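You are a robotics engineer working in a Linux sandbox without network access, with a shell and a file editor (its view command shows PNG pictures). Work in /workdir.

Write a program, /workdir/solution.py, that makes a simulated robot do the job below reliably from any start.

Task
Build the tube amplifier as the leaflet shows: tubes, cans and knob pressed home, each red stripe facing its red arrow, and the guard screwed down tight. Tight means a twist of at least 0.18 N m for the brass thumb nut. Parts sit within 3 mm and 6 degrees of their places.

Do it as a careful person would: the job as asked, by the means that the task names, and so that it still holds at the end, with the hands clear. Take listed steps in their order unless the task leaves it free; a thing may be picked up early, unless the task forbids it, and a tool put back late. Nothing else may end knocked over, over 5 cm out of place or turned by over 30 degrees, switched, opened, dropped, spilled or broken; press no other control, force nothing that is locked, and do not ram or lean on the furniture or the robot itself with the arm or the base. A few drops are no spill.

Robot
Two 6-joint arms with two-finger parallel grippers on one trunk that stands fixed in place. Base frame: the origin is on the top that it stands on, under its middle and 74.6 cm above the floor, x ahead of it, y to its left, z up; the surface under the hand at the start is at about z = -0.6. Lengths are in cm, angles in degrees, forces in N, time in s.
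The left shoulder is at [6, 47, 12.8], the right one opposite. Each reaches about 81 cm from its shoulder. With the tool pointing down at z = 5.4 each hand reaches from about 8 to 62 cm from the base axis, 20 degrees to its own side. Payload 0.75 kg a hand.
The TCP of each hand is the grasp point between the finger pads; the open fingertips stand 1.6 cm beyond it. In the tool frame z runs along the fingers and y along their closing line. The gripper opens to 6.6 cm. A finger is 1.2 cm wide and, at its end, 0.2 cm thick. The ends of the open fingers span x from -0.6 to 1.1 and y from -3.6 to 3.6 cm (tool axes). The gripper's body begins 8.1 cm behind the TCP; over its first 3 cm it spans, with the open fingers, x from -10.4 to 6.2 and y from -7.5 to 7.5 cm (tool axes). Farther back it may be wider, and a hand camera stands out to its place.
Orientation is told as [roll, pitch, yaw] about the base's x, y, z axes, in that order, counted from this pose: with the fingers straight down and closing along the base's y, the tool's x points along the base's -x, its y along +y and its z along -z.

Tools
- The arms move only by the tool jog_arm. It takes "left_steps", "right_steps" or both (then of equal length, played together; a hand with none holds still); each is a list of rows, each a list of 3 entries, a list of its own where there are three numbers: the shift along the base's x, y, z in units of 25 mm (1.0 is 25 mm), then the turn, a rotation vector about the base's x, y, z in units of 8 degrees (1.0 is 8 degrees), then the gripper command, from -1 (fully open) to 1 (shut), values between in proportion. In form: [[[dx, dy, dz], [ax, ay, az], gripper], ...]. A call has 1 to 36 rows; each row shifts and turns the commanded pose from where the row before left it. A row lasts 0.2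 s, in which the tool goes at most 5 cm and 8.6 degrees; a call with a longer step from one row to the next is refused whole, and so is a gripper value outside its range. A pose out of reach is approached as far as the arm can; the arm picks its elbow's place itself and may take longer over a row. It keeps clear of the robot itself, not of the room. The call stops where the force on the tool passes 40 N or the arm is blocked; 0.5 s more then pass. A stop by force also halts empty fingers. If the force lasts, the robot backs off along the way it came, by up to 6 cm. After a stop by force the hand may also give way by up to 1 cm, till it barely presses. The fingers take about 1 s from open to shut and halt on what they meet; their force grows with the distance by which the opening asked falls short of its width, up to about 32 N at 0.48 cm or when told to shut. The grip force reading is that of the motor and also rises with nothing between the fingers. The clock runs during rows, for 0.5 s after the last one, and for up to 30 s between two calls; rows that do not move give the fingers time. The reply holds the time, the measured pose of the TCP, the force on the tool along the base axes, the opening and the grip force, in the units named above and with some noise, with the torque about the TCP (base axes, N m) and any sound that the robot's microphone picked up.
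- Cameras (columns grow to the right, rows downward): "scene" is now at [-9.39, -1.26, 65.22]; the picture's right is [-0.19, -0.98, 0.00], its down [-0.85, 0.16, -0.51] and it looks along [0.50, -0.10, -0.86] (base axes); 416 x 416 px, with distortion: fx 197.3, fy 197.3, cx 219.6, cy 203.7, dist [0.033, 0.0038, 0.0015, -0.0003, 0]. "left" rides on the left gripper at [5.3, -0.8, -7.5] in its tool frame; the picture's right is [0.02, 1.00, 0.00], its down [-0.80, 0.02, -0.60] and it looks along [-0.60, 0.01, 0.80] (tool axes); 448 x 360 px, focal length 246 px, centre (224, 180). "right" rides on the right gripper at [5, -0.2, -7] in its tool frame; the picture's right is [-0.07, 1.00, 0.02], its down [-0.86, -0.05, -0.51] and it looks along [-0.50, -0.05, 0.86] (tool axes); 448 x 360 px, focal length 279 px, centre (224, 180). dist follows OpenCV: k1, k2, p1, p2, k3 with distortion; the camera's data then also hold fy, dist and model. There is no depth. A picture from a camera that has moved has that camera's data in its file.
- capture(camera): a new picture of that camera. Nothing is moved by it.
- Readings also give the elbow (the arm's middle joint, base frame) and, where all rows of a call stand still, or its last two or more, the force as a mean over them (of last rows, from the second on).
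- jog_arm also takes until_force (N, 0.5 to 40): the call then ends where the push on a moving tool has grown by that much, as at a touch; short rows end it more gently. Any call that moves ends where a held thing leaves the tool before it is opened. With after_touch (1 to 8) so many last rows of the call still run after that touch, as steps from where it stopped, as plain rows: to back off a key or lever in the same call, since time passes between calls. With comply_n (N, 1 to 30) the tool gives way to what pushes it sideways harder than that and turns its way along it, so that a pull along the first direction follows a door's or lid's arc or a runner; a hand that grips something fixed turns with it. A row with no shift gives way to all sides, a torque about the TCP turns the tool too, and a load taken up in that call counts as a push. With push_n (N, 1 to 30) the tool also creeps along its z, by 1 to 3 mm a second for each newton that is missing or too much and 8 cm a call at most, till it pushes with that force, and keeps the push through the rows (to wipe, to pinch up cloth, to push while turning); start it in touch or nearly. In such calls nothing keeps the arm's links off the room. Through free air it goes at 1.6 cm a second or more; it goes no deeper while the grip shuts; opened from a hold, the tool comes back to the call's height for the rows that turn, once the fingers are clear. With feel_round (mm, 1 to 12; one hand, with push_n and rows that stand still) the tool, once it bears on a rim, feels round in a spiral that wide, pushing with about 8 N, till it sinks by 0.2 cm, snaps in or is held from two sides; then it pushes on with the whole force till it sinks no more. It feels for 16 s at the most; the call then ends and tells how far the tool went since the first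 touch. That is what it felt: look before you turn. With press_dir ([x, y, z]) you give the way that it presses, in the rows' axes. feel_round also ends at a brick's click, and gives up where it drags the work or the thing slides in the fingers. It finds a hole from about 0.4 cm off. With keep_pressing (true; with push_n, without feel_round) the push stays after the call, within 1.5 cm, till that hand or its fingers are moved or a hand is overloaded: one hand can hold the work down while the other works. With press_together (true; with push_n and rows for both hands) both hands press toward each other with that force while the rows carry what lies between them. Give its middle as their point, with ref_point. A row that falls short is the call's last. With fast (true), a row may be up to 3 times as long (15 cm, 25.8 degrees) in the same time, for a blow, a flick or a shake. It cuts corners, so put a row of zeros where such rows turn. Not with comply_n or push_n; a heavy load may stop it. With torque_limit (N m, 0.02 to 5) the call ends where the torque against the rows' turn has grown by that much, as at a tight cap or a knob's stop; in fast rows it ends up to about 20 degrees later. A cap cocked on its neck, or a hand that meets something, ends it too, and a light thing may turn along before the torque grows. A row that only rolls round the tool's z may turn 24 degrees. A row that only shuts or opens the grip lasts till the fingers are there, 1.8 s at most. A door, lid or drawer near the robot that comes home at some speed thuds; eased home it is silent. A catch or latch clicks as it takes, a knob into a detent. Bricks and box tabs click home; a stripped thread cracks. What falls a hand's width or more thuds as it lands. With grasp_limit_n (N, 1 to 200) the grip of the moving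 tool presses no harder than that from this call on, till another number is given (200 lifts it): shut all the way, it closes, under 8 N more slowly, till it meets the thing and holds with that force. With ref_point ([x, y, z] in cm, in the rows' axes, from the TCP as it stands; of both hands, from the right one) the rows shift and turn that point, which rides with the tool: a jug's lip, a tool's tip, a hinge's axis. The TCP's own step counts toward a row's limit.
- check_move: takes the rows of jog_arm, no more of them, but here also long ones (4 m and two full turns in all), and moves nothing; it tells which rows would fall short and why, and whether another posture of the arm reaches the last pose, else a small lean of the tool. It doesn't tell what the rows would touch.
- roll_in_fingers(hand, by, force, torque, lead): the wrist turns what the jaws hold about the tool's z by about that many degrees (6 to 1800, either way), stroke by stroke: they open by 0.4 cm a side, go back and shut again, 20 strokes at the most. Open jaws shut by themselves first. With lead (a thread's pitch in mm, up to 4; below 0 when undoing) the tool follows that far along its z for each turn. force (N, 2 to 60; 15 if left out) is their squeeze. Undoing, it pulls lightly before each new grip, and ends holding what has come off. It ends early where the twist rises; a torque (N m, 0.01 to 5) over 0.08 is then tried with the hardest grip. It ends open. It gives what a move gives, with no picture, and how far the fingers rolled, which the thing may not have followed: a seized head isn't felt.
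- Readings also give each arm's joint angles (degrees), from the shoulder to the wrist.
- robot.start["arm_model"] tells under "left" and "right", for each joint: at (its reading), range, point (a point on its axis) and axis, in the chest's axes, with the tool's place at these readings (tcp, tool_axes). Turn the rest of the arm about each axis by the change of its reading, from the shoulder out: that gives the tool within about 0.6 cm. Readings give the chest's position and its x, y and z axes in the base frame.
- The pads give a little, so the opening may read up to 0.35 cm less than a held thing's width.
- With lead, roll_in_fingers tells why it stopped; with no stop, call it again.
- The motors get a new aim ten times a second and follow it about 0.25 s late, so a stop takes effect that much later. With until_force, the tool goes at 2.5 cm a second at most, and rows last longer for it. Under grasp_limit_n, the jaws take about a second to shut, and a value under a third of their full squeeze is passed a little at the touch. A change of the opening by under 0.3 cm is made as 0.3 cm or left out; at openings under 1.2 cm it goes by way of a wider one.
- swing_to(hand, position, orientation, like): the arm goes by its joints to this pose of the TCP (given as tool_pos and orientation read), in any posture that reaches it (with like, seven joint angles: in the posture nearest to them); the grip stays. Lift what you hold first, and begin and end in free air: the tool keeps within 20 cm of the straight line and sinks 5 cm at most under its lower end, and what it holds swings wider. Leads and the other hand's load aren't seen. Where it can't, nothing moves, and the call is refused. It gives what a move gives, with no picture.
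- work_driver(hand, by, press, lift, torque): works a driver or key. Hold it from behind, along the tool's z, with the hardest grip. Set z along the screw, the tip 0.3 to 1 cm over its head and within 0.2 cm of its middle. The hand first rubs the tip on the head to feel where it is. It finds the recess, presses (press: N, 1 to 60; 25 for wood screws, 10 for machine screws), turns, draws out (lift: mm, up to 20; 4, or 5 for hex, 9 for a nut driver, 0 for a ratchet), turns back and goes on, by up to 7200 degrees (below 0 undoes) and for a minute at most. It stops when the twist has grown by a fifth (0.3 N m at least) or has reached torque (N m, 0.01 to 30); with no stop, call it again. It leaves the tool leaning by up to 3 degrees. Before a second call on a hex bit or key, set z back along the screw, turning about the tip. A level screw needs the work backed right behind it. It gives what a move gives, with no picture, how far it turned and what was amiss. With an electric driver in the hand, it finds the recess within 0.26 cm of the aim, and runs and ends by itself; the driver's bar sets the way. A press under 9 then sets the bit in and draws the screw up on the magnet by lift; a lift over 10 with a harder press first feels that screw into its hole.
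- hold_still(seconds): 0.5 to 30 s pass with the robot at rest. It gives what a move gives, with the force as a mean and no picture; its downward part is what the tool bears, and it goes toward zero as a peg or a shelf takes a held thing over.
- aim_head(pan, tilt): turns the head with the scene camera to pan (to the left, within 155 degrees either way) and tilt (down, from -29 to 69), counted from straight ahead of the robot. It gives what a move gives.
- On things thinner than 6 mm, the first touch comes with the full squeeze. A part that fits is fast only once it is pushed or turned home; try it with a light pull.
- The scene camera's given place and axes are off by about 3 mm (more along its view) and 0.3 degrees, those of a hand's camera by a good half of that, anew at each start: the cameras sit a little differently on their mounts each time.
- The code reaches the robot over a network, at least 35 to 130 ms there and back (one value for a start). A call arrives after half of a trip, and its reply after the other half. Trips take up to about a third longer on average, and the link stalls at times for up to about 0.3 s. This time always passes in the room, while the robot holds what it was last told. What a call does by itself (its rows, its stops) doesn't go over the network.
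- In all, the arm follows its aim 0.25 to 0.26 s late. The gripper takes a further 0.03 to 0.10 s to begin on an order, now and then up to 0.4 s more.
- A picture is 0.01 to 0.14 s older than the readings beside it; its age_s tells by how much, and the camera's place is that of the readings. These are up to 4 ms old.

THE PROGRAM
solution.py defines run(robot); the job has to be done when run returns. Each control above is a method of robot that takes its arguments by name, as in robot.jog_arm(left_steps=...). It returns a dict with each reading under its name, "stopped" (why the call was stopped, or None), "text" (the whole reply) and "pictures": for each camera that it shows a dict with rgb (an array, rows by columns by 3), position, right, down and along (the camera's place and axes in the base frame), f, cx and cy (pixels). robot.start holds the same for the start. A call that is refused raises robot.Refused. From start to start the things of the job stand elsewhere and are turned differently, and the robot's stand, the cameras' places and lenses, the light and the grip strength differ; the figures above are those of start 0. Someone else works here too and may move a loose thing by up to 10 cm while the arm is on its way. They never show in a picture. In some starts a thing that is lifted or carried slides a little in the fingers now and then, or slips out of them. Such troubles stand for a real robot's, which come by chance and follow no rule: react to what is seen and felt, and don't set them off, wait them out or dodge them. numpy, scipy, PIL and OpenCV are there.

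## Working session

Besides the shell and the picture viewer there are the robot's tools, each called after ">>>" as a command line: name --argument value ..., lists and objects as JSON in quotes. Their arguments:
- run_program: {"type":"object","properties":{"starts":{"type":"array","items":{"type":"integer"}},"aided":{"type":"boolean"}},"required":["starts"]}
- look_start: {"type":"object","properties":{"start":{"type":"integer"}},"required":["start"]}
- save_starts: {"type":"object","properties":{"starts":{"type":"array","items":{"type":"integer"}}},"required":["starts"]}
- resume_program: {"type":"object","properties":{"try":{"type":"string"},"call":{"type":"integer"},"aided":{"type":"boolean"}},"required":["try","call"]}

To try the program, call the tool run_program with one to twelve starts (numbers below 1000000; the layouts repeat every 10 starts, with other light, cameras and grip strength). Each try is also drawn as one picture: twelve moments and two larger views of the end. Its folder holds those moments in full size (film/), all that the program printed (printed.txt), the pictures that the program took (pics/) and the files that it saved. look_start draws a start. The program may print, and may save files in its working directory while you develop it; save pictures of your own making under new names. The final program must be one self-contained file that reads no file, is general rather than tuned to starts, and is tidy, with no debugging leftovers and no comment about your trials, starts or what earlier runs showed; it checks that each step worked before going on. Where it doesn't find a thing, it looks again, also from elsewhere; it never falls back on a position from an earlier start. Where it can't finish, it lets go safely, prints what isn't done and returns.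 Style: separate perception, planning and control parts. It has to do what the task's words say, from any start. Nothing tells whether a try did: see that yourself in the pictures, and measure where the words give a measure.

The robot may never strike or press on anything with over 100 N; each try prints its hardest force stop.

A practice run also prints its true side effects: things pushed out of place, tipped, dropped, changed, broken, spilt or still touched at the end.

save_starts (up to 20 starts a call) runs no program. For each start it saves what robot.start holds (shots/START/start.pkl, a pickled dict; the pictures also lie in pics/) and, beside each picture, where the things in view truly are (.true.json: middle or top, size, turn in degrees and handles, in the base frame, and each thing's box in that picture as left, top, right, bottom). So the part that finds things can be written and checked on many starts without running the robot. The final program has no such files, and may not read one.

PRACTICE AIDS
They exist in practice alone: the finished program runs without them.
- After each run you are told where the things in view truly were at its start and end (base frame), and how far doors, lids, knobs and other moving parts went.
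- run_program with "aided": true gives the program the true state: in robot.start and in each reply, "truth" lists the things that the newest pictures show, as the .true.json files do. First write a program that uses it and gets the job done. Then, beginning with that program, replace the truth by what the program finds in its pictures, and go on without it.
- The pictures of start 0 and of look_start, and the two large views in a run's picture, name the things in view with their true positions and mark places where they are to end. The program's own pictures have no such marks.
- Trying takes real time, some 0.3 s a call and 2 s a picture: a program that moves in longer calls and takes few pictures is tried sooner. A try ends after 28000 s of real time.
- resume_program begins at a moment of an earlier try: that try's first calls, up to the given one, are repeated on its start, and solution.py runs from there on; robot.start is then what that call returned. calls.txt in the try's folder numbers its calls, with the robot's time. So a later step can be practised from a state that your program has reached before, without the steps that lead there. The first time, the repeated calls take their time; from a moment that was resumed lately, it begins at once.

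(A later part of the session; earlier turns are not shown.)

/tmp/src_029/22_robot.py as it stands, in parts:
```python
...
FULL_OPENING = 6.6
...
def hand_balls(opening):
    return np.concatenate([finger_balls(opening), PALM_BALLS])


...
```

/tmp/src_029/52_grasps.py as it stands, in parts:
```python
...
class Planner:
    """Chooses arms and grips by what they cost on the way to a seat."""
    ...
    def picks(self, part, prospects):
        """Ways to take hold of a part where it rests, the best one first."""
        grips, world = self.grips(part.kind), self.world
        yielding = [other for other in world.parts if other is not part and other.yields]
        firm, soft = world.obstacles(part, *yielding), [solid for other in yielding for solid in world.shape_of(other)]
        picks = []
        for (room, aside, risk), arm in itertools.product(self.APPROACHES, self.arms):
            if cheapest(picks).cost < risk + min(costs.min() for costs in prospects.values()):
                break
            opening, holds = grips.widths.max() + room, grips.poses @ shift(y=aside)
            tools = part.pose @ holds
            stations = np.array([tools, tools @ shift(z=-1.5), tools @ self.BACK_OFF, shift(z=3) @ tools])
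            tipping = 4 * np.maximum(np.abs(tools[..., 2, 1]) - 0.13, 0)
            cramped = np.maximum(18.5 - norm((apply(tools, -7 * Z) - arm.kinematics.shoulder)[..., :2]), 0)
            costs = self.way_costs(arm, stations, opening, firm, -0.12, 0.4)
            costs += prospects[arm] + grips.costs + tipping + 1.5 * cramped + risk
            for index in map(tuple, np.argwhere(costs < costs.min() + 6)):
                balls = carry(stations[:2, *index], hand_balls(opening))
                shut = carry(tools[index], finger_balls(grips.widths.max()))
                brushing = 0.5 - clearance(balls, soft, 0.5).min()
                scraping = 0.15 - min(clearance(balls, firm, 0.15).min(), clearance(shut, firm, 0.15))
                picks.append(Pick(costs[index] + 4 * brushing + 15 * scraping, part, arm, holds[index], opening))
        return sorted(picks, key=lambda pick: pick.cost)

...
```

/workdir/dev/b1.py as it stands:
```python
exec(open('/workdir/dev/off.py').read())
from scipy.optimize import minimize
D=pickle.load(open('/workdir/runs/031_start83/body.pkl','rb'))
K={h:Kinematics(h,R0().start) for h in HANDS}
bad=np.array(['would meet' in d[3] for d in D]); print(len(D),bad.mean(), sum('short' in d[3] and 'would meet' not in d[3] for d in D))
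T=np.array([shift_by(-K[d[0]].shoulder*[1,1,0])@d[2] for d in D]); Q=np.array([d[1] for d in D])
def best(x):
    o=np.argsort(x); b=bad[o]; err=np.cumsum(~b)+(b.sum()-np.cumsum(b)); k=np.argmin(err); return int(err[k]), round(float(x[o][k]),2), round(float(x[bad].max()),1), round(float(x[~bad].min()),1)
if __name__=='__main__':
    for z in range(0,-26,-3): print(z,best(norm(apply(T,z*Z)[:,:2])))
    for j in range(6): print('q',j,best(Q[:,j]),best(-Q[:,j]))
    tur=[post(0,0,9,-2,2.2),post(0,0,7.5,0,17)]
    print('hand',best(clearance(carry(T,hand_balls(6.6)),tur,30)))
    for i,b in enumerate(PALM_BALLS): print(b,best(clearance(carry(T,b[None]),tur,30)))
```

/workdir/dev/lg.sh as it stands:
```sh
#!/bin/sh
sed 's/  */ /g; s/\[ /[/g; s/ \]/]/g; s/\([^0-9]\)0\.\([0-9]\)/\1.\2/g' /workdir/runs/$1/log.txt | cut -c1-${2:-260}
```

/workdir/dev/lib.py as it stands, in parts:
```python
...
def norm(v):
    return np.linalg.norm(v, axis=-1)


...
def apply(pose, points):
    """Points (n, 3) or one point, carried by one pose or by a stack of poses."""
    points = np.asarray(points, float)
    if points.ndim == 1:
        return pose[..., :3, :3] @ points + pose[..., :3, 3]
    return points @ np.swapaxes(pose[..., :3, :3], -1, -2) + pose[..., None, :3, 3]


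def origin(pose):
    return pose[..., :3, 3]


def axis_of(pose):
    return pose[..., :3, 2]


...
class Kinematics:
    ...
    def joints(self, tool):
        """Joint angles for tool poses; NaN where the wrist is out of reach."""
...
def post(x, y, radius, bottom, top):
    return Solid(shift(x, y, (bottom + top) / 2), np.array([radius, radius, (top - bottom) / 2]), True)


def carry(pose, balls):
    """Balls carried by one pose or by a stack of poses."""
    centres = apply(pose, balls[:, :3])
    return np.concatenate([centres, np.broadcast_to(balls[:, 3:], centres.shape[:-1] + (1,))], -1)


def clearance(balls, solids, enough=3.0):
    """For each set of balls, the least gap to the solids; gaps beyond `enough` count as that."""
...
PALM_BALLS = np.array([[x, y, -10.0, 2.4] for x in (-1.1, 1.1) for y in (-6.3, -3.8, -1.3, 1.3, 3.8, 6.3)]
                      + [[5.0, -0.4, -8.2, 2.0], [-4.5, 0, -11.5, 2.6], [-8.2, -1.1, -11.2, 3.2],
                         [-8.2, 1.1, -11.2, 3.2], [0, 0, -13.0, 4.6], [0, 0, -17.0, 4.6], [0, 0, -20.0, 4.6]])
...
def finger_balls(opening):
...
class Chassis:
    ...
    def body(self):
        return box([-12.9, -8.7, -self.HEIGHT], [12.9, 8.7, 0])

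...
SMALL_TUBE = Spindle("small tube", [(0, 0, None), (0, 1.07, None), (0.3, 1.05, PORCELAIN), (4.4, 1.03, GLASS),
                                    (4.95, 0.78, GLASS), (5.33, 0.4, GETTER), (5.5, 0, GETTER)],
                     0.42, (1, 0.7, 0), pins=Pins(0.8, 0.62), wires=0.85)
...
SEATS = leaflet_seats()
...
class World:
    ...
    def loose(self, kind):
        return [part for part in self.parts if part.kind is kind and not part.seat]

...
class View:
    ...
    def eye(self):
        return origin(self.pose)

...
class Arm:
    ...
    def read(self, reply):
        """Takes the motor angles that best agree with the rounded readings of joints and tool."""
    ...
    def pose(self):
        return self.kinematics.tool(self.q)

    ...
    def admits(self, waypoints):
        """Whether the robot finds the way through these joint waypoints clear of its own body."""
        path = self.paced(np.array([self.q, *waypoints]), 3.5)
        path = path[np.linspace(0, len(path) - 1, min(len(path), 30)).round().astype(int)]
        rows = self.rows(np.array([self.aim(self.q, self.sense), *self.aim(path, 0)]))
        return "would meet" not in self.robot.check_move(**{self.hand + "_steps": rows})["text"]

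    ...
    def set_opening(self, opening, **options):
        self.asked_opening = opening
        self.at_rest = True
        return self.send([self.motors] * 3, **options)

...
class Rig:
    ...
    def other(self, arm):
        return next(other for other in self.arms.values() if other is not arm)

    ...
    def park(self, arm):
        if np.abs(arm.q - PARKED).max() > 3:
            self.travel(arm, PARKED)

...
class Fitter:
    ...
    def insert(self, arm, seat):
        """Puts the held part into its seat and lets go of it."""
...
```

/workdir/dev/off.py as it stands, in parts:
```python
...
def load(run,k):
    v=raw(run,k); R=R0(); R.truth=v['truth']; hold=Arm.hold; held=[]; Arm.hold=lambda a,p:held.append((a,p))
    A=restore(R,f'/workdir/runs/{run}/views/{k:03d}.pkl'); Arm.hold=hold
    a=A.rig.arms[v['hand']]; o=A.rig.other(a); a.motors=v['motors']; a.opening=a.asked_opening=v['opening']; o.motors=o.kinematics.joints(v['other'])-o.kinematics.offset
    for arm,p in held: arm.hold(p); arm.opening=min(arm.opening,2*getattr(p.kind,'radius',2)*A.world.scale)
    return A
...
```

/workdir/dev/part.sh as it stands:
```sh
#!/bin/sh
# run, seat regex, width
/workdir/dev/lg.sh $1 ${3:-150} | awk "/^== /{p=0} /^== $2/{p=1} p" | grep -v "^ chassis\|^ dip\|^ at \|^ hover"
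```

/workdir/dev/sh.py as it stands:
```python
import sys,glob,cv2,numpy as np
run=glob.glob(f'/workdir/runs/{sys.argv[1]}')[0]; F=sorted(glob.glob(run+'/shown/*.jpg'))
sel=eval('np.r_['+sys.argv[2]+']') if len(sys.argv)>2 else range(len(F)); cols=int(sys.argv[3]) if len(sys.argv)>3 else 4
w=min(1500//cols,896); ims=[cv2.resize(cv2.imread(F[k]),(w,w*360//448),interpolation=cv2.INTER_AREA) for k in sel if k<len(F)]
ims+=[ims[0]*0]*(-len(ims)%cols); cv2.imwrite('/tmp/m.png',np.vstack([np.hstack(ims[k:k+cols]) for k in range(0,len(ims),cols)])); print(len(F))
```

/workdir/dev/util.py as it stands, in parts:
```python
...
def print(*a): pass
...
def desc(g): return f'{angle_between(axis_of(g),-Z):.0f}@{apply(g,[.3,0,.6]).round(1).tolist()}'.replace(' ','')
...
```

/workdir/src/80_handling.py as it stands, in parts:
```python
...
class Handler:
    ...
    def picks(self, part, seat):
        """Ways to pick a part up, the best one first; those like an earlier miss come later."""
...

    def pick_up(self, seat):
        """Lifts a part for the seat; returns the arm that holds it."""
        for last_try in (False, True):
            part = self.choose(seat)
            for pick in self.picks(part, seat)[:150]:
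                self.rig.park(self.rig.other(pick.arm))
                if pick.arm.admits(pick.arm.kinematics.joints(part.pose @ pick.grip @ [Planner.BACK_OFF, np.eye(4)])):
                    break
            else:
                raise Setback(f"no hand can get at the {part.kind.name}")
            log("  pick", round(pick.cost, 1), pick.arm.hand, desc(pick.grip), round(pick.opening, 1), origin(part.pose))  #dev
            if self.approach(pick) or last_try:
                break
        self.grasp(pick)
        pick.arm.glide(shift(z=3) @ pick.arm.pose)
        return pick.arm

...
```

```bash
cd /workdir && cat > dev/b3.py <<'EOF'
__name__='x'
exec(open('/workdir/dev/b1.py').read())
E=pickle.load(open('/workdir/runs/032_start83/body.pkl','rb'))
b2=np.array(['would meet' in d[3] for d in E])
print('asked',bad[:250].sum(),b2[:250].sum(),'actual',bad[:700].sum(),b2[250:].sum())
T0,bad0=T,bad
for name,T,bad,op in (('open',T0,bad0,6.6),('narrow',T0[:700],b2[250:],2.5),('narrow as open',T0[:700],b2[250:],6.6)):
  for n in (12,19):
    B=carry(T,np.concatenate([finger_balls(op),PALM_BALLS[:n]]))
    for shape,p0 in ((lambda p:[post(0,0,p[0],-2,p[1])],[10.8,9]),(lambda p:[post(0,0,p[0],-2,p[1]),post(0,0,p[2],0,17)],[10.8,9,7.5])):
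        gap=lambda p: clearance(B,shape(p),30.)
        p=minimize(lambda p: np.logaddexp(0,gap(p)*np.where(bad,1,-1)/.25).sum(),p0,method='Nelder-Mead').x
        print(name,n,p.round(1),best(gap(p)))
EOF
python3 dev/b3.py
```

```text
900 0.6622222222222223 0
asked 167 167 actual 454 415
open 12 [11.1  9.1] (46, -0.13, 4.1, -1.1)
open 12 [11.1  9.1  5.3] (46, -0.13, 4.1, -1.1)
open 19 [10.9  8.1] (42, 0.03, 0.7, -0.9)
open 19 [10.9  8.   2.9] (42, 0.02, 0.7, -0.9)
narrow 12 [11.1  8.8] (34, -0.1, 3.2, -1.4)
narrow 12 [11.1  8.8  4.6] (34, -0.1, 3.2, -1.4)
narrow 19 [11.   8.1] (33, 0.11, 1.3, -1.2)
narrow 19 [11.1  7.9  3.1] (29, 0.23, 0.9, -1.3)
narrow as open 12 [10.2  9.1] (42, -0.46, 4.1, -1.6)
narrow as open 12 [10.2  9.1  5.2] (42, -0.46, 4.1, -1.6)
narrow as open 19 [9.8 8.6] (30, -0.17, 0.9, -1.2)
narrow as open 19 [9.7 8.6 3.4] (25, -0.1, 1.0, -1.1)
```

```bash
cd /workdir && python3 - <<'EOF'
import sys
sys.path.insert(0,'/workdir/dev'); from ed import *
open('src/22_robot.py','a').write('''# the room round the turrets that the robot does not let a hand enter, to about a centimetre
KEPT_CLEAR = [post(6, y, 11.0, -2, 8.1) for y in (-47, 47)]
''')
sub('src/52_grasps.py','''            cramped = np.maximum(18.5 - norm((apply(tools, -7 * Z) - arm.kinematics.shoulder)[..., :2]), 0)
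''','''            cramped = (1.8 - clearance(carry(tools, hand_balls(opening)), KEPT_CLEAR, 1.8)) ** 2
''')
sub('src/80_handling.py','''            for pick in self.picks(part, seat)[:150]:
                self.rig.park(self.rig.other(pick.arm))
                if pick.arm.admits(pick.arm.kinematics.joints(part.pose @ pick.grip @ [Planner.BACK_OFF, np.eye(4)])):
                    break
            else:
                raise''','''            pick = next(filter(self.is_admitted, self.picks(part, seat)[:150]), None)
            if not pick:
                raise''','''    def pick_up(self, seat):
''','''    def is_admitted(self, pick):
        """Sets the fingers for a pick, and asks whether the robot lets the hand come so near its own body."""
        _, part, arm, grip, opening = pick
        self.rig.park(self.rig.other(arm))
        if arm.asked_opening != min(opening, FULL_OPENING):
            arm.set_opening(min(opening, FULL_OPENING))
        return arm.admits(arm.kinematics.joints(part.pose @ grip @ [Planner.BACK_OFF, np.eye(4)]))

    def pick_up(self, seat):
''')
EOF
tail -5 src/22_robot.py; ./build.sh dev/util.py dev/e13.py; cat > dev/b4.py <<'EOF'
exec(open('/workdir/dev/off.py').read())
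for run,k in (('030_start83',110),('030_start83',112)):
    A=load(run,k); part=min(A.world.loose(SMALL_TUBE),key=lambda p:-origin(p.pose)[1]); print(origin(part.pose),axis_of(part.pose))
    P=A.handler.picks(part,SEATS[5]); print(len(P))
    for p in P[:12]:
        t=part.pose@p.grip
        print(round(p.cost,1),desc(p.grip),round(p.opening,1),origin(t),axis_of(t),t[2,1].round(2),'gap',clearance(carry(t,hand_balls(p.opening)),KEPT_CLEAR,9.).round(2),clearance(carry(t,hand_balls(6.6)),KEPT_CLEAR,9.).round(2))
    print('best gap',max(clearance(carry(part.pose@p.grip,hand_balls(p.opening)),KEPT_CLEAR,9.) for p in P))
EOF
python3 dev/b4.py
```

```text
# the head's post and the turrets of the arms
STAND = [post(-2, 0, 7, -2, 5), post(-3, 0, 7, 5, 80)] + [
    solid for y in (-47, 47) for solid in (post(6, y, 9.0, -2, 2.2), post(6, y, 7.5, 0, 17))]
# the room round the turrets that the robot does not let a hand enter, to about a centimetre
KEPT_CLEAR = [post(6, y, 11.0, -2, 8.1) for y in (-47, 47)]
[19.28 54.88  0.65] [-0.85  0.51 -0.11]
111
8.7 122@[-0.4,0.0,0.7] 3.0 [19.1  54.99  1.43] [-0.37  0.22 -0.9 ] 0.0 gap 0.78 -0.64
9.3 122@[-0.4,0.0,0.7] 2.5 [19.1  54.99  1.43] [-0.37  0.22 -0.9 ] 0.0 gap 0.91 -0.64
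9.8 122@[-0.4,0.0,0.7] 2.5 [18.64 55.27  1.69] [-0.37  0.22 -0.9 ] -0.0 gap 0.77 -0.9
9.9 90@[-0.7,-0.2,1.0] 3.0 [18.76 55.59  1.83] [-0.04 -0.28 -0.96] -0.26 gap 0.74 -0.88
10.1 90@[-0.7,-0.2,1.0] 2.5 [18.76 55.59  1.83] [-0.04 -0.28 -0.96] -0.26 gap 0.97 -0.88
10.3 122@[-0.6,0.5,0.7] 2.6 [18.87 54.64  1.57] [-0.49  0.04 -0.87] -0.26 gap 1.59 -0.05
10.6 90@[-0.7,-0.2,1.0] 2.5 [18.25 55.89  1.76] [-0.04 -0.28 -0.96] 0.26 gap 0.83 -1.04
10.7 90@[-0.9,0.1,1.0] 3.0 [18.69 55.49  1.95] [-0.18 -0.48 -0.86] -0.5 gap 1.77 0.3
10.8 106@[-0.5,0.4,0.9] 3.0 [18.72 54.93  1.6 ] [-0.28 -0.12 -0.95] -0.26 gap 0.84 -0.7
10.9 122@[-0.4,0.0,0.7] 3.0 [18.64 55.27  1.69] [-0.37  0.22 -0.9 ] -0.0 gap 0.56 -0.9
10.9 90@[-0.9,0.1,1.0] 3.0 [18.18 55.8   1.88] [-0.18 -0.48 -0.86] 0.5 gap 1.69 0.21
11.0 106@[-0.6,0.5,0.9] 2.6 [18.64 54.81  1.64] [-0.28 -0.12 -0.95] -0.26 gap 0.89 -0.83
best gap 2.3741563711228713
[18.89 54.49  0.52] [-0.86  0.51 -0.01]
163
9.3 122@[-0.4,0.0,0.7] 3.0 [18.77 54.56  1.31] [-0.45  0.27 -0.85] 0.0 gap 0.58 -0.78
9.4 106@[-0.4,-0.1,0.9] 2.5 [18.65 54.9   1.38] [-0.36 -0.07 -0.93] -0.26 gap 1.22 -0.48
9.6 122@[-0.4,0.0,0.7] 2.5 [18.77 54.56  1.31] [-0.45  0.27 -0.85] 0.0 gap 0.78 -0.78
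9.9 106@[-0.4,-0.1,0.9] 3.0 [18.65 54.9   1.38] [-0.36 -0.07 -0.93] -0.26 gap 1.01 -0.48
10.2 90@[-0.6,-0.4,1.0] 2.5 [18.64 55.4   1.64] [-0.25 -0.43 -0.87] -0.5 gap 1.85 0.28
10.2 90@[-0.6,-0.3,1.0] 2.5 [18.12 55.71  1.63] [-0.25 -0.43 -0.87] 0.5 gap 1.9 0.27
10.3 90@[-0.6,-0.4,3.4] 2.5 [16.55 56.65  1.62] [-0.25 -0.43 -0.87] -0.5 gap 1.0 -0.69
10.4 122@[-0.4,0.0,0.7] 3.0 [18.34 54.82  1.62] [-0.45  0.27 -0.85] -0.0 gap 0.35 -1.04
10.4 90@[-0.6,-0.3,3.4] 2.5 [16.03 56.96  1.62] [-0.25 -0.43 -0.87] 0.5 gap 1.05 -0.63
10.4 122@[-0.4,0.0,0.7] 2.5 [18.34 54.82  1.62] [-0.45  0.27 -0.85] -0.0 gap 0.55 -1.04
10.5 106@[-0.4,-0.1,0.9] 2.5 [18.18 55.23  1.54] [-0.36 -0.07 -0.93] 0.26 gap 1.05 -0.68
10.8 122@[-0.4,-0.5,0.7] 3.0 [19.03 54.98  1.31] [-0.45  0.27 -0.85] 0.0 gap 0.98 -0.41
best gap 1.9007084228031914
```

```bash
cd /workdir && for s in 70 71 72 73 74 75 76 77 78 79 81 83; do echo "-- $s"; awk '/^== large/{p=1} /^== small/{p=0} p' runs/030_start$s/log.txt | grep "^==\|stripe\|  pass\|rim\|felt\|pushed\|released\|pressed\|misfit" | sed -e 's/^== large tube \(V.\).*/\n\1:/' -e 's/ *stripe True/ +/' -e 's/ *stripe False.*/ -/' -e 's/  pass.*/ H/' -e 's/ *\(rim\|felt\|pushed\|released\|pressed\|misfit\).* \(t[0-9]*\) \(y-\?[0-9]*\)/ \1:\2\3/' | tr -d '\n' | sed 's/V3:/\nV3:/' | cut -c1-420; echo; done
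```

```text
-- 70
V2:    stripe 0.04 []    stripe 0.02 [] H    stripe 0.56 [[57.3  1. ]]    stripe 0.14 [[57.3  1. ]] + [0.]    stripe 0.0 []    stripe 0.58 [[-2.3  1. ]] + [2.27 0.  ] rim:t0y-1 felt:t1y-1 pushed:t0y-2 released:t0y-2
V3:    stripe 0.49 [[-103.5    0.6]]    stripe 0.49 [[-108.3    0.7]] H    stripe 0.01 []    stripe 0.27 [[-4.7  0.4]] -    stripe 0.58 [[2.9 0.9]]    stripe 0.15 [[2.9 0.9]] + [-0.]    stripe 0.0 []    stripe 0.58 [[-0.4  1. ]] + [ 0.4 -0. ] rim:t3y1 felt:t4y0 pushed:t0y0 released:t0y0

-- 71
V2:    stripe 0.01 []    stripe 0.44 [[82.   0.5]] H H    stripe 0.44 [[0.4 0.5]]    stripe 0.51 [[-0.5  0.8]] + [-0.]    stripe 0.55 [[1. 1.]]    stripe 0.03 [[1. 1.]] + [-1.01 -0.  ] rim:t1y-1 felt:t2y-2 felt:t2y-2 felt:t2y-2 felt:t2y-2 felt:t1y-2 felt:t1y-2 pushed:t0y-2 released:t0y-2
V3:    stripe 0.47 [[113.1   0.3]]    stripe 0.55 [[116.1   0.7]] H H    stripe 0.04 []    stripe 0.07 [] -    stripe 0.56 [[1.8 0.9]]    stripe 0.1 [[1.8 0.9]] + [-0.]    stripe 0.1 []    stripe 0.55 [[0.3 1. ]] + [-0.26 -0.  ] rim:t1y3 felt:t1y4 pushed:t0y4 released:t0y4

-- 72
V2:    stripe 0.02 []    stripe 0.01 [] H H    stripe 0.57 [[83.2  0.7]]    stripe 0.07 [[83.2  0.7]] -    stripe 0.58 [[1.5 1. ]]    stripe 0.02 [[1.5 1. ]] + [-0.]    stripe 0.12 []    stripe 0.58 [[0.2 1. ]] + [-0.21 -0.  ] rim:t1y-1 felt:t1y-1 pushed:t0y-1 released:t0y-1
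V3:    stripe 0.03 []    stripe 0.02 [] H    stripe 0.02 []    stripe 0.02 [] -    stripe 0.02 []    stripe 0.08 [] -    stripe 0.53 [[80.2  0.5]]    stripe 0.07 [[80.2  0.5]] -    stripe 0.06 []    stripe 0.6 [[-0.1  1. ]] + [-0.]    stripe 0.07 []    stripe 0.6 [[-0.5  1. ]] + [ 0.45 -0.  ] H H    stripe 0.0 []    stripe 0.04 [] -    stripe 0.03 []    stripe 0.62 [[1.4 0.9]] + [-0.]    stripe 0.59 [[-1.4  1. ]]    

-- 73
V2:    stripe 0.29 [[99.5  0.3]]    stripe 0.01 [[99.5  0.3]] H H    stripe 0.23 [[-15.3   0.8]]    stripe 0.07 [[-15.3   0.8]] + [0.]    stripe 0.07 []    stripe 0.55 [[14.9  1. ]] + [-15.3   0. ]    stripe 0.02 []    stripe 0.52 [[1.1 1. ]] + [-16.51  -1.14   0.  ] rim:t12y1 felt:t13y2 felt:t14y2 felt:t14y2 felt:t14y2 felt:t12y2 felt:t13y2 felt:t13y2 felt:t12y2 felt:t10y2 felt:t10y2 felt:t10y2 felt:t10y2 felt:t7y2 
V3:    stripe 0.01 []    stripe 0.46 [[72.3  0.1]] H H    stripe 0.05 []    stripe 0.09 [] -    stripe 0.55 [[17.  1.]]    stripe 0.13 [[17.  1.]] + [0.]    stripe 0.55 [[-3.7  1. ]]    stripe 0.14 [[-3.7  1. ]] + [3.71 0.  ]    stripe 0.09 []    stripe 0.55 [[-0.3  1. ]] + [4.   0.28 0.  ] rim:t1y-1 felt:t1y-1 pushed:t0y-1 released:t0y-1

-- 74
V2:    stripe 0.01 []    stripe 0.03 []    stripe 0.03 []    stripe 0.55 [[96.1  1. ]] + [0.]    stripe 0.0 []    stripe 0.54 [[-1.3  1. ]] + [ 1.26 -0.  ] rim:t2y-1 felt:t1y-1 pushed:t0y-1 released:t0y-1
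V3:    stripe 0.02 []    stripe 0.48 [[63.6  0. ]] H H    stripe 0.01 []    stripe 0.56 [[16.1  1. ]] + [-0.]    stripe 0.56 [[-0.7  1. ]]    stripe 0.08 [[-0.7  1. ]] + [ 0.7 -0. ] rim:t0y0 felt:t1y-1 pushed:t0y-1 released:t0y-1

-- 75
V2:    stripe 0.0 []    stripe 0.14 [] H    stripe 0.0 []    stripe 0.17 [] -    stripe 0.56 [[58.2  0.9]]    stripe 0.06 [[58.2  0.9]] + [-0.]    stripe 0.57 [[0.2 0.9]]    stripe 0.0 [[0.2 0.9]] + [-0.22 -0.  ] rim:t1y1 felt:t0y1 felt:t0y0 pushed:t0y0 released:t0y0
V3:    stripe 0.01 []    stripe 0.47 [[105.5   0.6]] H    stripe 0.15 []    stripe 0.17 [] -    stripe 0.55 [[-5.3  1. ]]    stripe 0.22 [[2. 0.]] + [0.]    stripe 0.21 []    stripe 0.57 [[0.3 1. ]] + [-0.27  0.  ] rim:t1y1 felt:t1y1 felt:t1y1 pushed:t0y1 released:t0y1

-- 76
V2:    stripe 0.03 []    stripe 0.02 [] H H    stripe 0.24 [[-11.   0.]] -    stripe 0.11 []    stripe 0.24 [[0.3 0. ]] -    stripe 0.02 []    stripe 0.01 [] -    stripe 0.02 []    stripe 0.11 [] -    stripe 0.19 []    stripe 0.14 [] -    stripe 0.25 [[-0.2  0. ]]    stripe 0.14 [[-0.2  0. ]] -    stripe 0.24 [[-102.5    0. ]]    stripe 0.04 [[-102.5    0. ]] -    stripe 0.05 []    stripe 0.02 [] -    stripe 0.05 [] 
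V3:    stripe 0.36 [[109.4   0.3]]    stripe 0.1 [[109.4   0.3]] H H    stripe 0.08 []    stripe 0.35 [[-8.3  1. ]] + [0.]    stripe 0.55 [[-0.2  1. ]]    stripe 0.58 [[1. 1.]] + [-0.43  0.  ] rim:t1y0 felt:t0y0 pushed:t0y0 released:t0y0

-- 77
V2:    stripe 0.12 []    stripe 0.22 []    stripe 0.28 [[-46.9   0.5]]    stripe 0.13 [[-46.9   0.5]]    stripe 0.16 []    stripe 0.04 [] -    stripe 0.55 [[2. 1.]]    stripe 0.13 [[2. 1.]] + [-0.]    stripe 0.59 [[0.4 1. ]]    stripe 0.09 [[0.4 1. ]] + [-0.42 -0.  ] rim:t0y-1 felt:t0y-1 pushed:t0y-1 released:t0y-1
V3:    stripe 0.08 []    stripe 0.44 [[-100.4    0.5]] H    stripe 0.08 []    stripe 0.0 [] -    stripe 0.52 [[-2.5  1. ]]    stripe 0.02 [[-2.5  1. ]] + [0.]    stripe 0.02 []    stripe 0.54 [[-1.8  1. ]] + [1.78 0.  ] rim:t1y-1 felt:t1y-1 pushed:t0y-1 released:t0y-1

-- 78
V2:    stripe 0.42 [[130.2   0.4]]    stripe 0.31 [[132.3   0.3]] H    stripe 0.04 []    stripe 0.01 [] -    stripe 0.54 [[-1.1  1. ]]    stripe 0.1 [[-1.1  1. ]] + [0.]    stripe 0.58 [[0.1 1. ]]    stripe 0.05 [[0.1 1. ]] + [-0.09  0.  ] rim:t3y1 felt:t1y1 pushed:t0y2 released:t0y2
V3:    stripe 0.1 []    stripe 0.11 [] H H    stripe 0.1 []    stripe 0.08 [] -    stripe 0.15 []    stripe 0.07 [] -    stripe 0.43 [[82.4  0.5]]    stripe 0.13 [[82.4  0.5]] -    stripe 0.25 [[1.7 0.1]]    stripe 0.55 [[-3.  1.]] + [-0.]    stripe 0.56 [[0.5 1. ]]    stripe 0.28 [[5.4 0.1]] + [-0.49 -0.  ] rim:t0y-1 felt:t1y0 pushed:t0y-1 released:t0y-1

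-- 79
V2:    stripe 0.09 []    stripe 0.05 [] H    stripe 0.01 []    stripe 0.1 [] -    stripe 0.0 []    stripe 0.04 [] -    stripe 0.05 [] -    stripe 0.03 []    stripe 0.03 [] -    stripe 0.6 [[100.    0.7]]    stripe 0.07 [[100.    0.7]] -    stripe 0.02 []    stripe 0.57 [[5.1 1. ]] + [0.]    stripe 0.6 [[-3.3  1. ]]    stripe 0.11 [[-3.3  1. ]] + [3.25 0.  ]    stripe 0.19 []    stripe 0.61 [[0.9 1. ]] + [ 2.39 -0.86 
V3:    stripe 0.2 []    stripe 0.52 [[125.8   0.9]] H    stripe 0.03 []    stripe 0.09 [] -    stripe 0.29 [[2.6 0.1]]    stripe 0.61 [[-3.2  1. ]] + [0.]    stripe 0.55 [[1.9 1. ]]    stripe 0.25 [[6.5 0.4]] + [-2.06  0.  ] rim:t1y-1 felt:t1y0 pushed:t0y0 released:t0y0

-- 81
V2:    stripe 0.43 [[110.3   0. ]]    stripe 0.52 [[117.8   0.6]]    stripe 0.5 [[-2.   0.3]]    stripe 0.03 [[-2.   0.3]] -    stripe 0.46 [[-1.1  0.3]]    stripe 0.41 [[-1.2  1. ]] + [-0.]    stripe 0.49 [[1.7 0.4]]    stripe 0.53 [[-0.  1.]] + [-0.03 -0.  ] rim:t0y0 felt:t0y1 pushed:t0y1 released:t0y1
V3:    stripe 0.14 []    stripe 0.09 [] H H    stripe 0.05 []    stripe 0.03 [] -    stripe 0.04 []    stripe 0.03 [] -    stripe 0.57 [[80.4  0.7]]    stripe 0.05 [[80.4  0.7]] -    stripe 0.52 [[0.5 1. ]]    stripe 0.08 [[0.5 1. ]] + [-0.]    stripe 0.11 []    stripe 0.53 [[-0.2  1. ]] + [ 0.23 -0.  ] rim:t1y-1 felt:t1y-1 pushed:t0y-1 released:t0y-1

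-- 83
V2:    stripe 0.31 [[99.8  0.3]]    stripe 0.03 [[99.8  0.3]] H H    stripe 0.33 [[-2.4  0.3]]    stripe 0.47 [[3.  0.9]] + [0.]    stripe 0.44 [[-0.4  0.9]]    stripe 0.58 [[-0.3  1. ]] + [0.35 0.  ] rim:t2y-1 felt:t2y-1 pushed:t2y-1 released:t0y-2 misfit:t0y-2 pressed:t0y-2
V3:    stripe 0.02 []    stripe 0.49 [[72.  0.]] H H    stripe 0.53 [[19.2  0.7]]    stripe 0.33 [[15.2  0.4]] -    stripe 0.41 [[-0.9  0.1]]    stripe 0.56 [[1. 1.]] + [-0.]    stripe 0.59 [[0.2 1. ]]    stripe 0.3 [[-3.1  0.4]] + [-0.1 -0. ] rim:t0y0 felt:t1y-1 pushed:t0y-1 released:t0y-1
```

```bash
cd /workdir && grep "^cal" runs/030_start7[136]/log.txt | cut -c1-260; sh dev/part.sh 030_start71 "large.*V3" 190 | tail -22; echo; sh dev/part.sh 030_start73 "large.*V2" 170 | tail -n +19 | grep -v "dip\|hover" | head -75; grep -n "def stripe_bearing" -A45 src/32_finding.py
```

```text
runs/030_start71/log.txt:cal [ 0.2 -0.4  0.1  0.5 -0.1  0.1 -0.  -3.2] [-0.2  0.3  0.3 -0.1 -0.2 -1.6  0.9  0.1] 0.33 C[37.2, 10.9] 156.0 W[37.2 10.8  5.4] 155.4
runs/030_start73/log.txt:cal [-0.   0.  -0.5  0.2 -0.3  2.1  0.5  0.6] [-0.1  0.1 -0.4 -0.3  0.4  0.7  0.5 -3.6] 0.4 C[37.6, 17.2] -92.0 W[37.5 17.   5.2] -92.6
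runs/030_start76/log.txt:cal [ 0.2  0.4  0.8 -0.5  0.3 -1.2 -1.4  0.8] [-0.3 -0.2  0.4  0.   0.6 -2.4  0.1 -1.3] 0.4 C[44.0, 18.8] -77.0 W[44.1 18.5  5.5] -77.9
 pass 2.9 0@[.0,.0,6.0] [34.05 -18.12 7.86]
 hold 98 [-.12 .01 .03 0. -.53 -.17] .06 .57 .0 .6 2 err [.2 -.1 -0. .2] [.1 -.1 0. .7]
 take: off [-.07 .01 -.02 .44 -0. -.75] .06
 shut 2.75 31.1
 hold 101 [-.05 -.01 .1 .14 0. -0.] .34 .27 .35 .32 2 err [.1 0. -0. -.7] [0. 0. .1 -.6]
 stripe .04 []
 stripe .07 []
 stripe False []
 hold 103 [.05 0. -.01 .19 .7 -0.] .47 .33 .51 .38 2 err [-.1 0. 0. .2] [-0. 0. 0. .2]
 stripe .56 [[1.8 .9]]
 stripe .1 [[1.8 .9]]
 stripe True [-0.]
 hold 105 [-.01 0. -.12 -.33 -.55 0.] .21 .02 .25 .17 2 err [-0. -0. 0. .3] [-.1 -0. -.1 .9]
 stripe .1 []
 stripe .55 [[.3 1.]]
 stripe True [-.26 -0.]
 seating cost .3
 rim [.25 .52 1.08] T[.2 .6 .9] t1 y3
 felt True [.02 .02 .49] T[0. -0. .3] t1 y4
 # snap 689 jog_arm snap
 pushed [-.08 .12 .17] T[0. -0. -0.] t0 y4
 released T[0. -0. -0.] t0 y4

 stripe .23 [[-15.3 .8]]
 stripe .07 [[-15.3 .8]]
 stripe True [0.]
 hold 89 [-.06 .02 .1 -.17 -10.46 -.02] .35 .06 .5 .26 2 err [-0. -.1 -.3 -2.4] [-.4 -.1 -.2 -12.3]
 stripe .07 []
 stripe .55 [[14.9 1.]]
 stripe True [-15.3 0.]
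 hold 91 [-.08 -.06 -.02 .14 -1.12 .04] .58 .23 .53 .1 2 err [-.3 -.2 -.2 -11.2] [-.4 -.2 -.3 -12.4]
 stripe .02 []
 stripe .52 [[1.1 1.]]
 stripe True [-16.51 -1.14 0.]
 seating cost .5
 rim [-0. .7 1.06] T[-.5 .8 1.] t12 y1
 felt False [-.07 0. 1.] T[-.6 .1 .9] t13 y2
 felt False [.35 .18 .92] T[-.2 .2 .9] t14 y2
 felt False [.15 .02 .94] T[-.4 -0. .9] t14 y2
 felt False [.01 -.22 .97] T[-.5 -.2 .9] t14 y2
 hold 94 [.09 -.01 -.04 -.16 2.1 -.03] .0 .27 .23 .31 2 err [-.5 -0. -.1 -14.9] [-.4 -0. -.1 -12.9]
 felt False [-.24 .09 1.04] T[-.6 .1 1.] t12 y2
 felt False [.08 -.07 .97] T[-.3 -.1 .9] t13 y2
 felt False [-.1 .11 1.02] T[-.5 .1 .9] t13 y2
 felt False [.19 .26 .98] T[-.2 .3 .9] t12 y2
 hold 96 [.06 .02 -.06 -.08 2.21 -.01] .0 .47 .21 .45 2 err [-.4 -.1 -.1 -11.4] [-.2 -0. -.2 -10.4]
 felt False [.16 -.37 1.08] T[-.1 -.4 .9] t10 y2
 felt False [.2 -.25 1.08] T[-.1 -.2 .9] t10 y2
 felt False [.12 .26 1.07] T[-.1 .3 .9] t10 y2
 felt False [.22 -.26 1.08] T[-.1 -.2 .9] t10 y2
 hold 98 [.06 .01 .02 .08 3.53 .01] .0 .37 .21 .43 2 err [-.3 -0. -.2 -9.] [-.1 -0. -.2 -7.2]
 felt False [.09 -.03 .99] T[-0. -0. .8] t7 y2
 felt False [-.23 -.07 1.04] T[-.3 -0. .9] t7 y2
 felt True [.57 .11 .38] T[.5 .1 .2] t8 y3
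 hold 100 [.04 .02 -.06 .16 1.66 .01] .24 .52 .21 .72 2 err [-.1 0. -.1 -5.6] [0. 0. -.1 -4.6]
 pushed [.3 .1 .35] T[.5 .1 .2] t6 y3
 released T[.1 .1 .2] t0 y4
 confirm .0 [.62 .2 .12] 7
 misfit [.01 0. 0.] T[.1 .1 .2] t0 y4
 top left 0@[-.1,.1,8.6] [0. 0. 0.]
 # snap 756 jog_arm snap
 height .2
 pressed T[.1 -0. 0.] t0 y4
171:def stripe_bearing(scale, pose, views, screens):
172-    """How far round from a large tube's x axis its red stripe lies, and how squarely it was seen:
173-    0 if not at all, 1 if it faced a camera."""
174-    bearings = np.arange(-180, 180, 1.0)
175-    found = []
176-    for view in views:
177-        poses = fit_shape(LARGE_TUBE, scale, pose, [view], [0.1, 0.1, 0.03, 0.3, 0.3, 0.01], (3, 2),
178-                          screens).pose @ turn("z", bearings)
179-        points = apply(poses, scale * STRIPE)
180-        squareness = dot(unit(view.eye - points[:, 0]), poses[:, :3, 0])
181-        seen = view.sees(points.reshape(-1, 3), screens).reshape(points.shape[:2]) & (squareness[:, None] > 0.03)
182-        rgb = sample(view.image, view.pixels(points))[..., :3]
183-        redness = (seen * (rgb[..., 0] - rgb[..., 1:].max(-1)) / (rgb[..., 0] + 25)).sum(1) / (seen.sum(1) + 0.5)
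184-        peak = np.argmax(redness)
185-        if redness[peak] > 0.22:
186-            apart = wrap(bearings - bearings[peak])
187-            weights = np.maximum(redness - redness[peak] / 2, 0) * (np.abs(apart) < 25)
188-            whole = seen[np.abs(apart) < 14].any(1).all()
189-            found.append((bearings[peak] + np.average(apart, weights=weights),
190-                          squareness[peak] / squareness.max() * (1.0 if whole else 0.2)))
191-        log("    stripe", round(redness[peak], 2), np.round(found[-1:], 1))  #dev
192-    if not found:
193-        return 0.0, 0.0
194-    angles, merits = np.transpose(found)
195-    return heading(merits ** 4 @ turn("z", angles)[:, :3, 0]), merits.max()
196-
197-
198-Sight = namedtuple("Sight", "likeness kind pose")
199-Hold = namedtuple("Hold", "likeness pose sights")
200-
201-
202-def landmarks(kind, scale, pose):
203-    """The middle of a part and points all round it."""
204-    body = kind.solids()[0].scaled(scale).moved(pose)
205-    return apply(body.pose, body.half * np.array([0 * X, X, -X, Y, -Y, Z, -Z]))
206-
207-
208-def either_end(kind, scale, pose):
209-    """A part's pose, and the one in which it takes up the same room the other way round."""
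210-    body = kind.solids()[0].scaled(scale).pose
211-    return pose @ body @ turn("x", [0, 180]) @ inverse(body)
212-
213-
214-def recognise(kind, scale, guess, views, screens, reversal=1.0):
215-    """The best sight of a resting part near the guess. `reversal` weighs that it lies the other way round.
216-    Of a standing pillar little but the top shows, so it is taken to be upright."""
```

```bash
cd /workdir && sed -n 216,317p src/32_finding.py; sh dev/part.sh 030_start73 "large.*V2" 170 | sed -n 1,19p; python3 dev/sh.py 030_start73 49:57 4
```

```text
    Of a standing pillar little but the top shows, so it is taken to be upright."""
    lying = abs(guess[2, 2]) < 0.6
    if kind is GUARD:
        spread = [1, 0.5, 0.4, 1, 2, 3]
    elif kind is PILLAR and not lying:
        spread = [0.5, 0.5, 0.2, 0.7, 0.7, 0.01]
    else:
        spread = [0.35, 0.35, 0.6 if lying else 0.25, 8, 8, 0.01]
    sights = []
    for start in either_end(kind, scale, guess)[:2 if lying else 1]:
        pose = search_pose(kind, scale, start, views, spread, kind.solids()[0].scaled(scale).pose, screens).pose
        sights.append(Sight(likeness(kind, scale, pose, views, screens), kind, pose))
    return sights[-1] if reversal * sights[-1].likeness > sights[0].likeness else sights[0]


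def squared_up(kind, pose, tool):
    """The pose that a part takes when flat fingers shut on it."""
    pads = tool @ shift(FINGER_MIDDLE, 0, 0.7)
    local = inverse(pads) @ pose
    spine = 0 if kind is GUARD else 2
    along = local[:3, spine]
    touched = origin(local) - along * (origin(local) @ along)
    turned = twist([0, 0, 0, *np.degrees(np.cross(along, unit(along * [1, 0, 1])))])
    return pads @ shift_by(touched * [1, 0, 1]) @ turned @ shift_by(-touched) @ local


def held_sight(kind, scale, guess, tool, view, screens, spread):
    """The sight of a held part that may be off from the guess by the spread, along and about the pads' axes."""
    pads = tool @ shift(FINGER_MIDDLE, 0, 1.0)
    pose = search_pose(kind, scale, guess, [view], spread, inverse(guess) @ pads, screens).pose
    return Sight(likeness(kind, scale, pose, [view], screens), kind, pose)


def shows(sight):
    """Whether a held part, much of which the fingers hide, is borne out by a sight of it."""
    return sight.likeness > sight.kind.doubt / 2 + 0.06


def sight_hold(kind, scale, start, tool, views, screens, spread):
    """How a part that is near the start pose sits between the pads. The last view is the hand's own. One
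    before it is the other hand's, which knows less well where the pads are but shows a slide better."""
    sights = [held_sight(kind, scale, start, tool, view, screens, np.hypot(spread, np.repeat([0.25, 0.75], 3)))
              for view in views[:-1]]
    if sights and shows(sights[0]):
        start, spread = squared_up(kind, sights[0].pose, tool), [0.25, 0.06, 0.2, 0.6, 1.2, 0.6]
    sights.append(held_sight(kind, scale, start, tool, views[-1], screens, spread))
    return Hold(np.mean([sight.likeness for sight in sights]), sights[-1].pose if shows(sights[-1]) else start, sights)


def between_pads(kind, scale, guess, tool, views, screens):
    """The likeliest hold of a part that may have slid between the pads."""
    pads = tool @ shift(FINGER_MIDDLE, 0, 1.0)
    steady = sight_hold(kind, scale, guess, tool, views, screens, [0.15, 0.06, 0.15, 0.6, 2, 0.6])
    ways, leans = grid([-1, 0, 1] if kind.slender else [0], [-13, 0, 13])
    slid = max((sight_hold(kind, scale, start, tool, views, screens, [0.35, 0.08, 0.35, 0.8, 6, 0.8])
                for start in pads @ turn("y", leans) @ inverse(pads) @ guess @ shift(z=ways)),
               key=lambda hold: hold.likeness)
    between_pads.scores = [s.likeness for s in steady.sights + slid.sights]  #dev
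    return slid if slid.likeness > 1.3 * steady.likeness + (0.1 if len(views) > 1 else 0.25) else steady


def sights_of(world, kind, views, spots, count, ignored=()):
    """Poses at which a part of this kind may rest on the spots, the likeliest one first."""
    screens = world.screens(*ignored)
    guesses = [(chance, guess) for chance, attitudes in kind.attitudes()
               for guess in likely_poses(world, kind, attitudes, views, spots, round(count * chance ** 2))]
    if kind.pins:
        guesses += [(1.0, shift_by(hole)) for hole in world.rack_holes() if norm(spots - hole).min() < 1]
    sights = []
    for chance, guess in guesses:
        chosen = nearest_views(views, landmarks(kind, world.scale, guess), screens, 3)
        if chosen:
            sight = recognise(kind, world.scale, guess, chosen, screens)
            sights.append(sight._replace(likeness=chance * sight.likeness))
    return sorted(sights, key=lambda sight: -sight.likeness)


def distinct_parts(world, sights, wanted):
    """Of the sights, the likeliest ones that take up no common room, as many of each kind as wanted.
    Small tubes come last, since their outline also fits within a large one."""
    parts = []
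    sights = [sight for sight in sights if sight.likeness > sight.kind.doubt]
    for sight in sorted(sights, key=lambda sight: (sight.kind is SMALL_TUBE, -sight.likeness)):
        points = landmarks(sight.kind, world.scale, sight.pose)
        core = (points + points[0]) / 2
        free = all(world.shape_of(part)[0].distance(core).min() > 0 for part in parts)
        if free and sum(part.kind is sight.kind for part in parts) < wanted.count(sight.kind):
            parts.append(Part(sight.kind, sight.pose))
            parts[-1].l = sight.likeness  #dev
    return parts


def parts_on(world, wanted, views, spots, count):
    """The wanted parts, as far as they rest on the spots. For a kind that is not seen plainly, many more
    places are tried."""
    sights = []
    for places in (count, 5 * count):
        plain = [part.kind for part in distinct_parts(world, [s for s in sights if s.likeness > 1.8 * s.kind.doubt], wanted)]
        for kind in dict.fromkeys(wanted):
            if plain.count(kind) < wanted.count(kind):
                sights += sights_of(world, kind, views, spots, places)
    return distinct_parts(world, sights, wanted)
== large tube V2 452 830.4 38
 confirm .69 [-.08 .15 .42] 5
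 stripe .29 [[99.5 .3]]
 stripe .01 [[99.5 .3]]
 pick 5.1 left 90@[-.0,-.1,1.0] 5.0 [46.08 40.13 2.01]
 take: off [.09 -.02 .05 -.19 0. .5] 1.1
 shut 2.92 29.3
 seating cost inf
 pass 5.7 106@[-.0,.0,5.9] [31.26 -12.86 16.15]
 hold 81 [-.01 .02 0. .04 .12 .15] .5 .81 .74 .82 2 err [.2 .1 0. .7] [.2 .1 0. .7]
 take: off [-.18 .09 -.07 .09 .02 -.26] .06
 shut 2.67 29.2
 seating cost inf
 pass 3.2 0@[.0,.0,5.8] [38.75 -18.34 12.47]
 hold 84 [0. -.01 -.41 -.06 5.68 .22] .12 .31 .29 .87 2 err [.4 -.1 -0. -1.8] [.3 -.1 -.2 -7.5]
 take: off [.21 -.23 .09 .02 -0. -.08] .0
 shut 2.78 28.5
 hold 87 [.11 0. -.11 0. -.82 0.] .28 .0 .28 .13 2 err [.1 -.2 -.1 7.] [.1 -.2 -.2 7.]
 stripe .23 [[-15.3 .8]]
190
```

View /tmp/m.png

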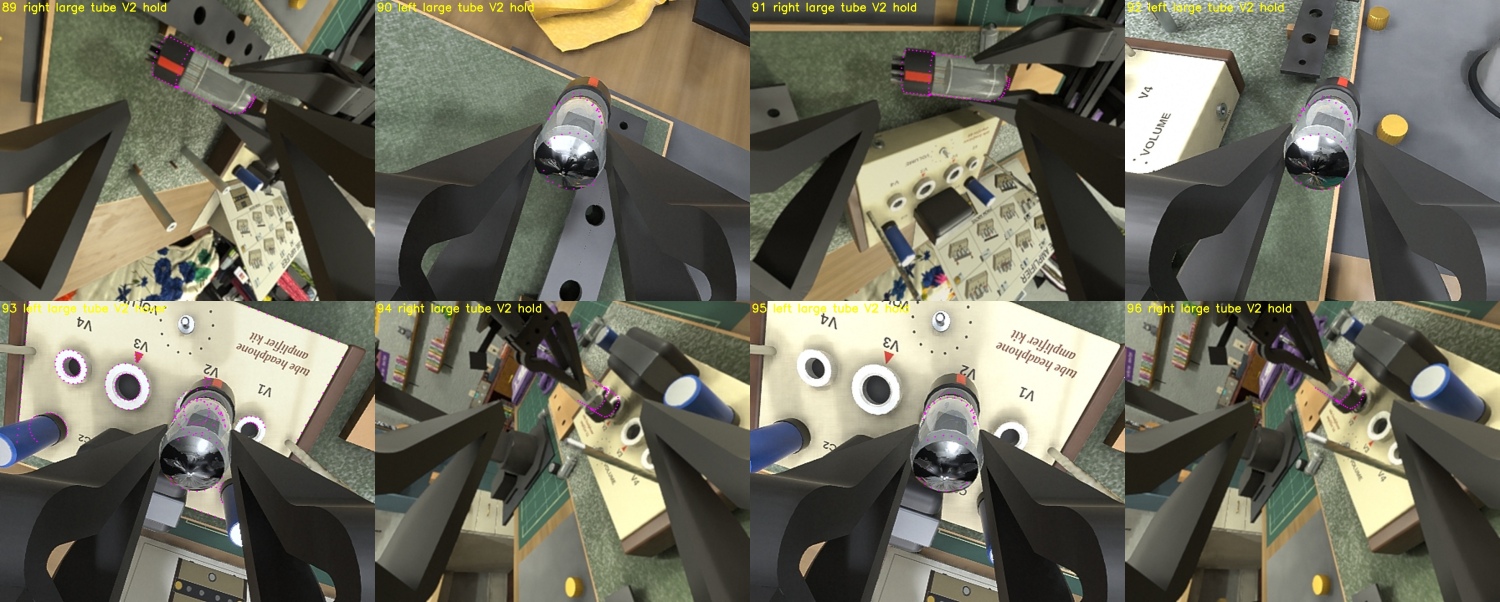

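```bash
cd /workdir && ls -t dev/*.py | head -20; grep -l "between_pads\|sight_hold" dev/*.py; cat $(grep -l "between_pads\|sight_hold" $(ls -t dev/m*.py) | head -1) | head -60; python3 - <<'EOF'
import pickle
v=pickle.load(open('/workdir/runs/030_start73/views/090.pkl','rb'))
print([t for t in v['truth'] if 'large' in t['name']][0])
EOF
```

```text
dev/b4.py
dev/lib.py
dev/b3.py
dev/e20.py
dev/b2.py
dev/b1.py
dev/m19.py
dev/m18.py
dev/tw.py
dev/m16.py
dev/util.py
dev/m17.py
dev/m15.py
dev/m14.py
dev/m13.py
dev/m12.py
dev/m11.py
dev/mock.py
dev/m9.py
dev/m10.py
dev/lib.py
dev/m17.py
dev/m6.py
exec(open('/workdir/dev/m14.py').read())
def case2(c):
    cv2.setNumThreads(1)
    kind,sc,pose,tool,views,scr=setup(*c); pads=tool@shift(.3,0,1); rng=np.random.default_rng(c[1]); out=[]
    ends=sc*(kind.leads() if kind is GUARD else np.outer([0,kind.length],Z))
    for fake in (0,5,18):
        g=pose if not fake else pads@turn('y',rng.choice([-1,1])*fake*(1 if fake==5 else rng.uniform(.3,1)))@inverse(pads)@pose@shift(z=rng.uniform(-1,1)*bool(kind.slender)*(fake>5))
        h=between_pads(kind,sc,g,tool,views,scr)
        out.append((c,kind.name,fake,any(map(shows,h.sights)),norm(apply(g,ends)-apply(pose,ends)).max(),norm(apply(h.pose,ends)-apply(pose,ends)).max(),np.round(between_pads.scores,2)))
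    return out
with Pool(2) as p: R=sum(p.map(case2,list(good()),4),[])
pickle.dump(R,open('/tmp/slides2.pkl','wb'))
for n in K:
    for fake in (0,5,18):
        r=[x for x in R if x[1]==n and x[2]==fake]; m=np.array([x[5] for x in r if x[3]])
        print(n,fake,len(r),'measured',len(m),'before',np.median([x[4] for x in r]).round(2),'after',np.percentile(m,[50,90,100]).round(2),'>.5:',(m>.5).sum())
for x in R:
    if x[2]==0 and x[3] and x[5]>.5: print(x)
{'name': 'large vacuum tube', 'centre': [43.7, 54.0, 1.9], 'size': [3.1, 3.1, 8.5], 'yaw': -39.0, 'tilt': 92, 'foot_top_z': [0.2, 3.6]}
```

```bash
cd /workdir && sh dev/part.sh 030_start76 "large.*V2" 150 | sed -n 1,40p | grep -v "stripe F"; python3 dev/sh.py 030_start76 41:53 4
```

```text
== large tube V2 329 633.5 32
 confirm .55 [.18 -.13 -.48] 1
 stripe .03 []
 stripe .02 []
 pick 5.3 left 90@[.1,.0,1.0] 5.0 [53.13 41.07 1.99]
 take: off [-.27 -.11 -.11 -0. -.16 .02] .98
 shut 2.89 33.2
 seating cost inf
 pass 5.8 106@[.0,.0,5.8] [31.98 -13.35 10.78]
 hold 68 [.07 0. -.13 0. -.03 -.31] .93 .41 1.3 .39 2 err [-.3 0. .1 1.] [-.3 .1 -.1 .7]
 take: off [-.04 .05 -.02 -.01 -.01 .01] .14
 shut 2.62 33.1
 seating cost inf
 pass 3.2 0@[.0,.0,5.8] [33.9 -18.69 8.69]
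 hold 71 [-0. 0. 0. 0. -0. -0.] .12 .12 .17 .33 2 err [0. -.2 0. -.4] [0. -.2 0. -.4]
 take: off [-.01 .1 -.01 .09 .12 -.14] .0
 shut 2.62 33.2
 hold 74 [.03 -.01 .06 .08 .58 -0.] .09 .56 .12 .65 2 err [.2 .1 -0. -.5] [.2 .1 0. -.3]
 stripe .24 [[-11. 0.]]
 hold 76 [.01 0. -.01 -.03 -.05 0.] .54 .37 .58 .38 2 err [.2 .2 -.1 0.] [.2 .2 -.1 -0.]
 stripe .11 []
 stripe .24 [[.3 0.]]
 hold 78 [-.05 -.01 .04 -0. .48 0.] .72 .24 .94 .43 2 err [.1 .1 -.1 -.2] [0. .1 -0. -0.]
 stripe .02 []
 stripe .01 []
 hold 80 [.03 .02 -.01 .13 -.42 -.05] .77 .14 .96 .45 2 err [.1 0. -.1 .6] [.1 .1 -.1 .5]
 stripe .02 []
 stripe .11 []
 hold 82 [.01 -.01 -.05 -.16 .14 0.] .96 .33 .99 .44 2 err [.1 .1 -.1 .2] [.1 .1 -.1 .2]
 stripe .19 []
 stripe .14 []
 hold 84 [-.01 -0. .03 .05 .2 -0.] .41 .3 .41 .56 2 err [.2 .1 -0. -.2] [.2 .1 0. -0.]
 stripe .25 [[-.2 0.]]
 stripe .14 [[-.2 0.]]
202
```

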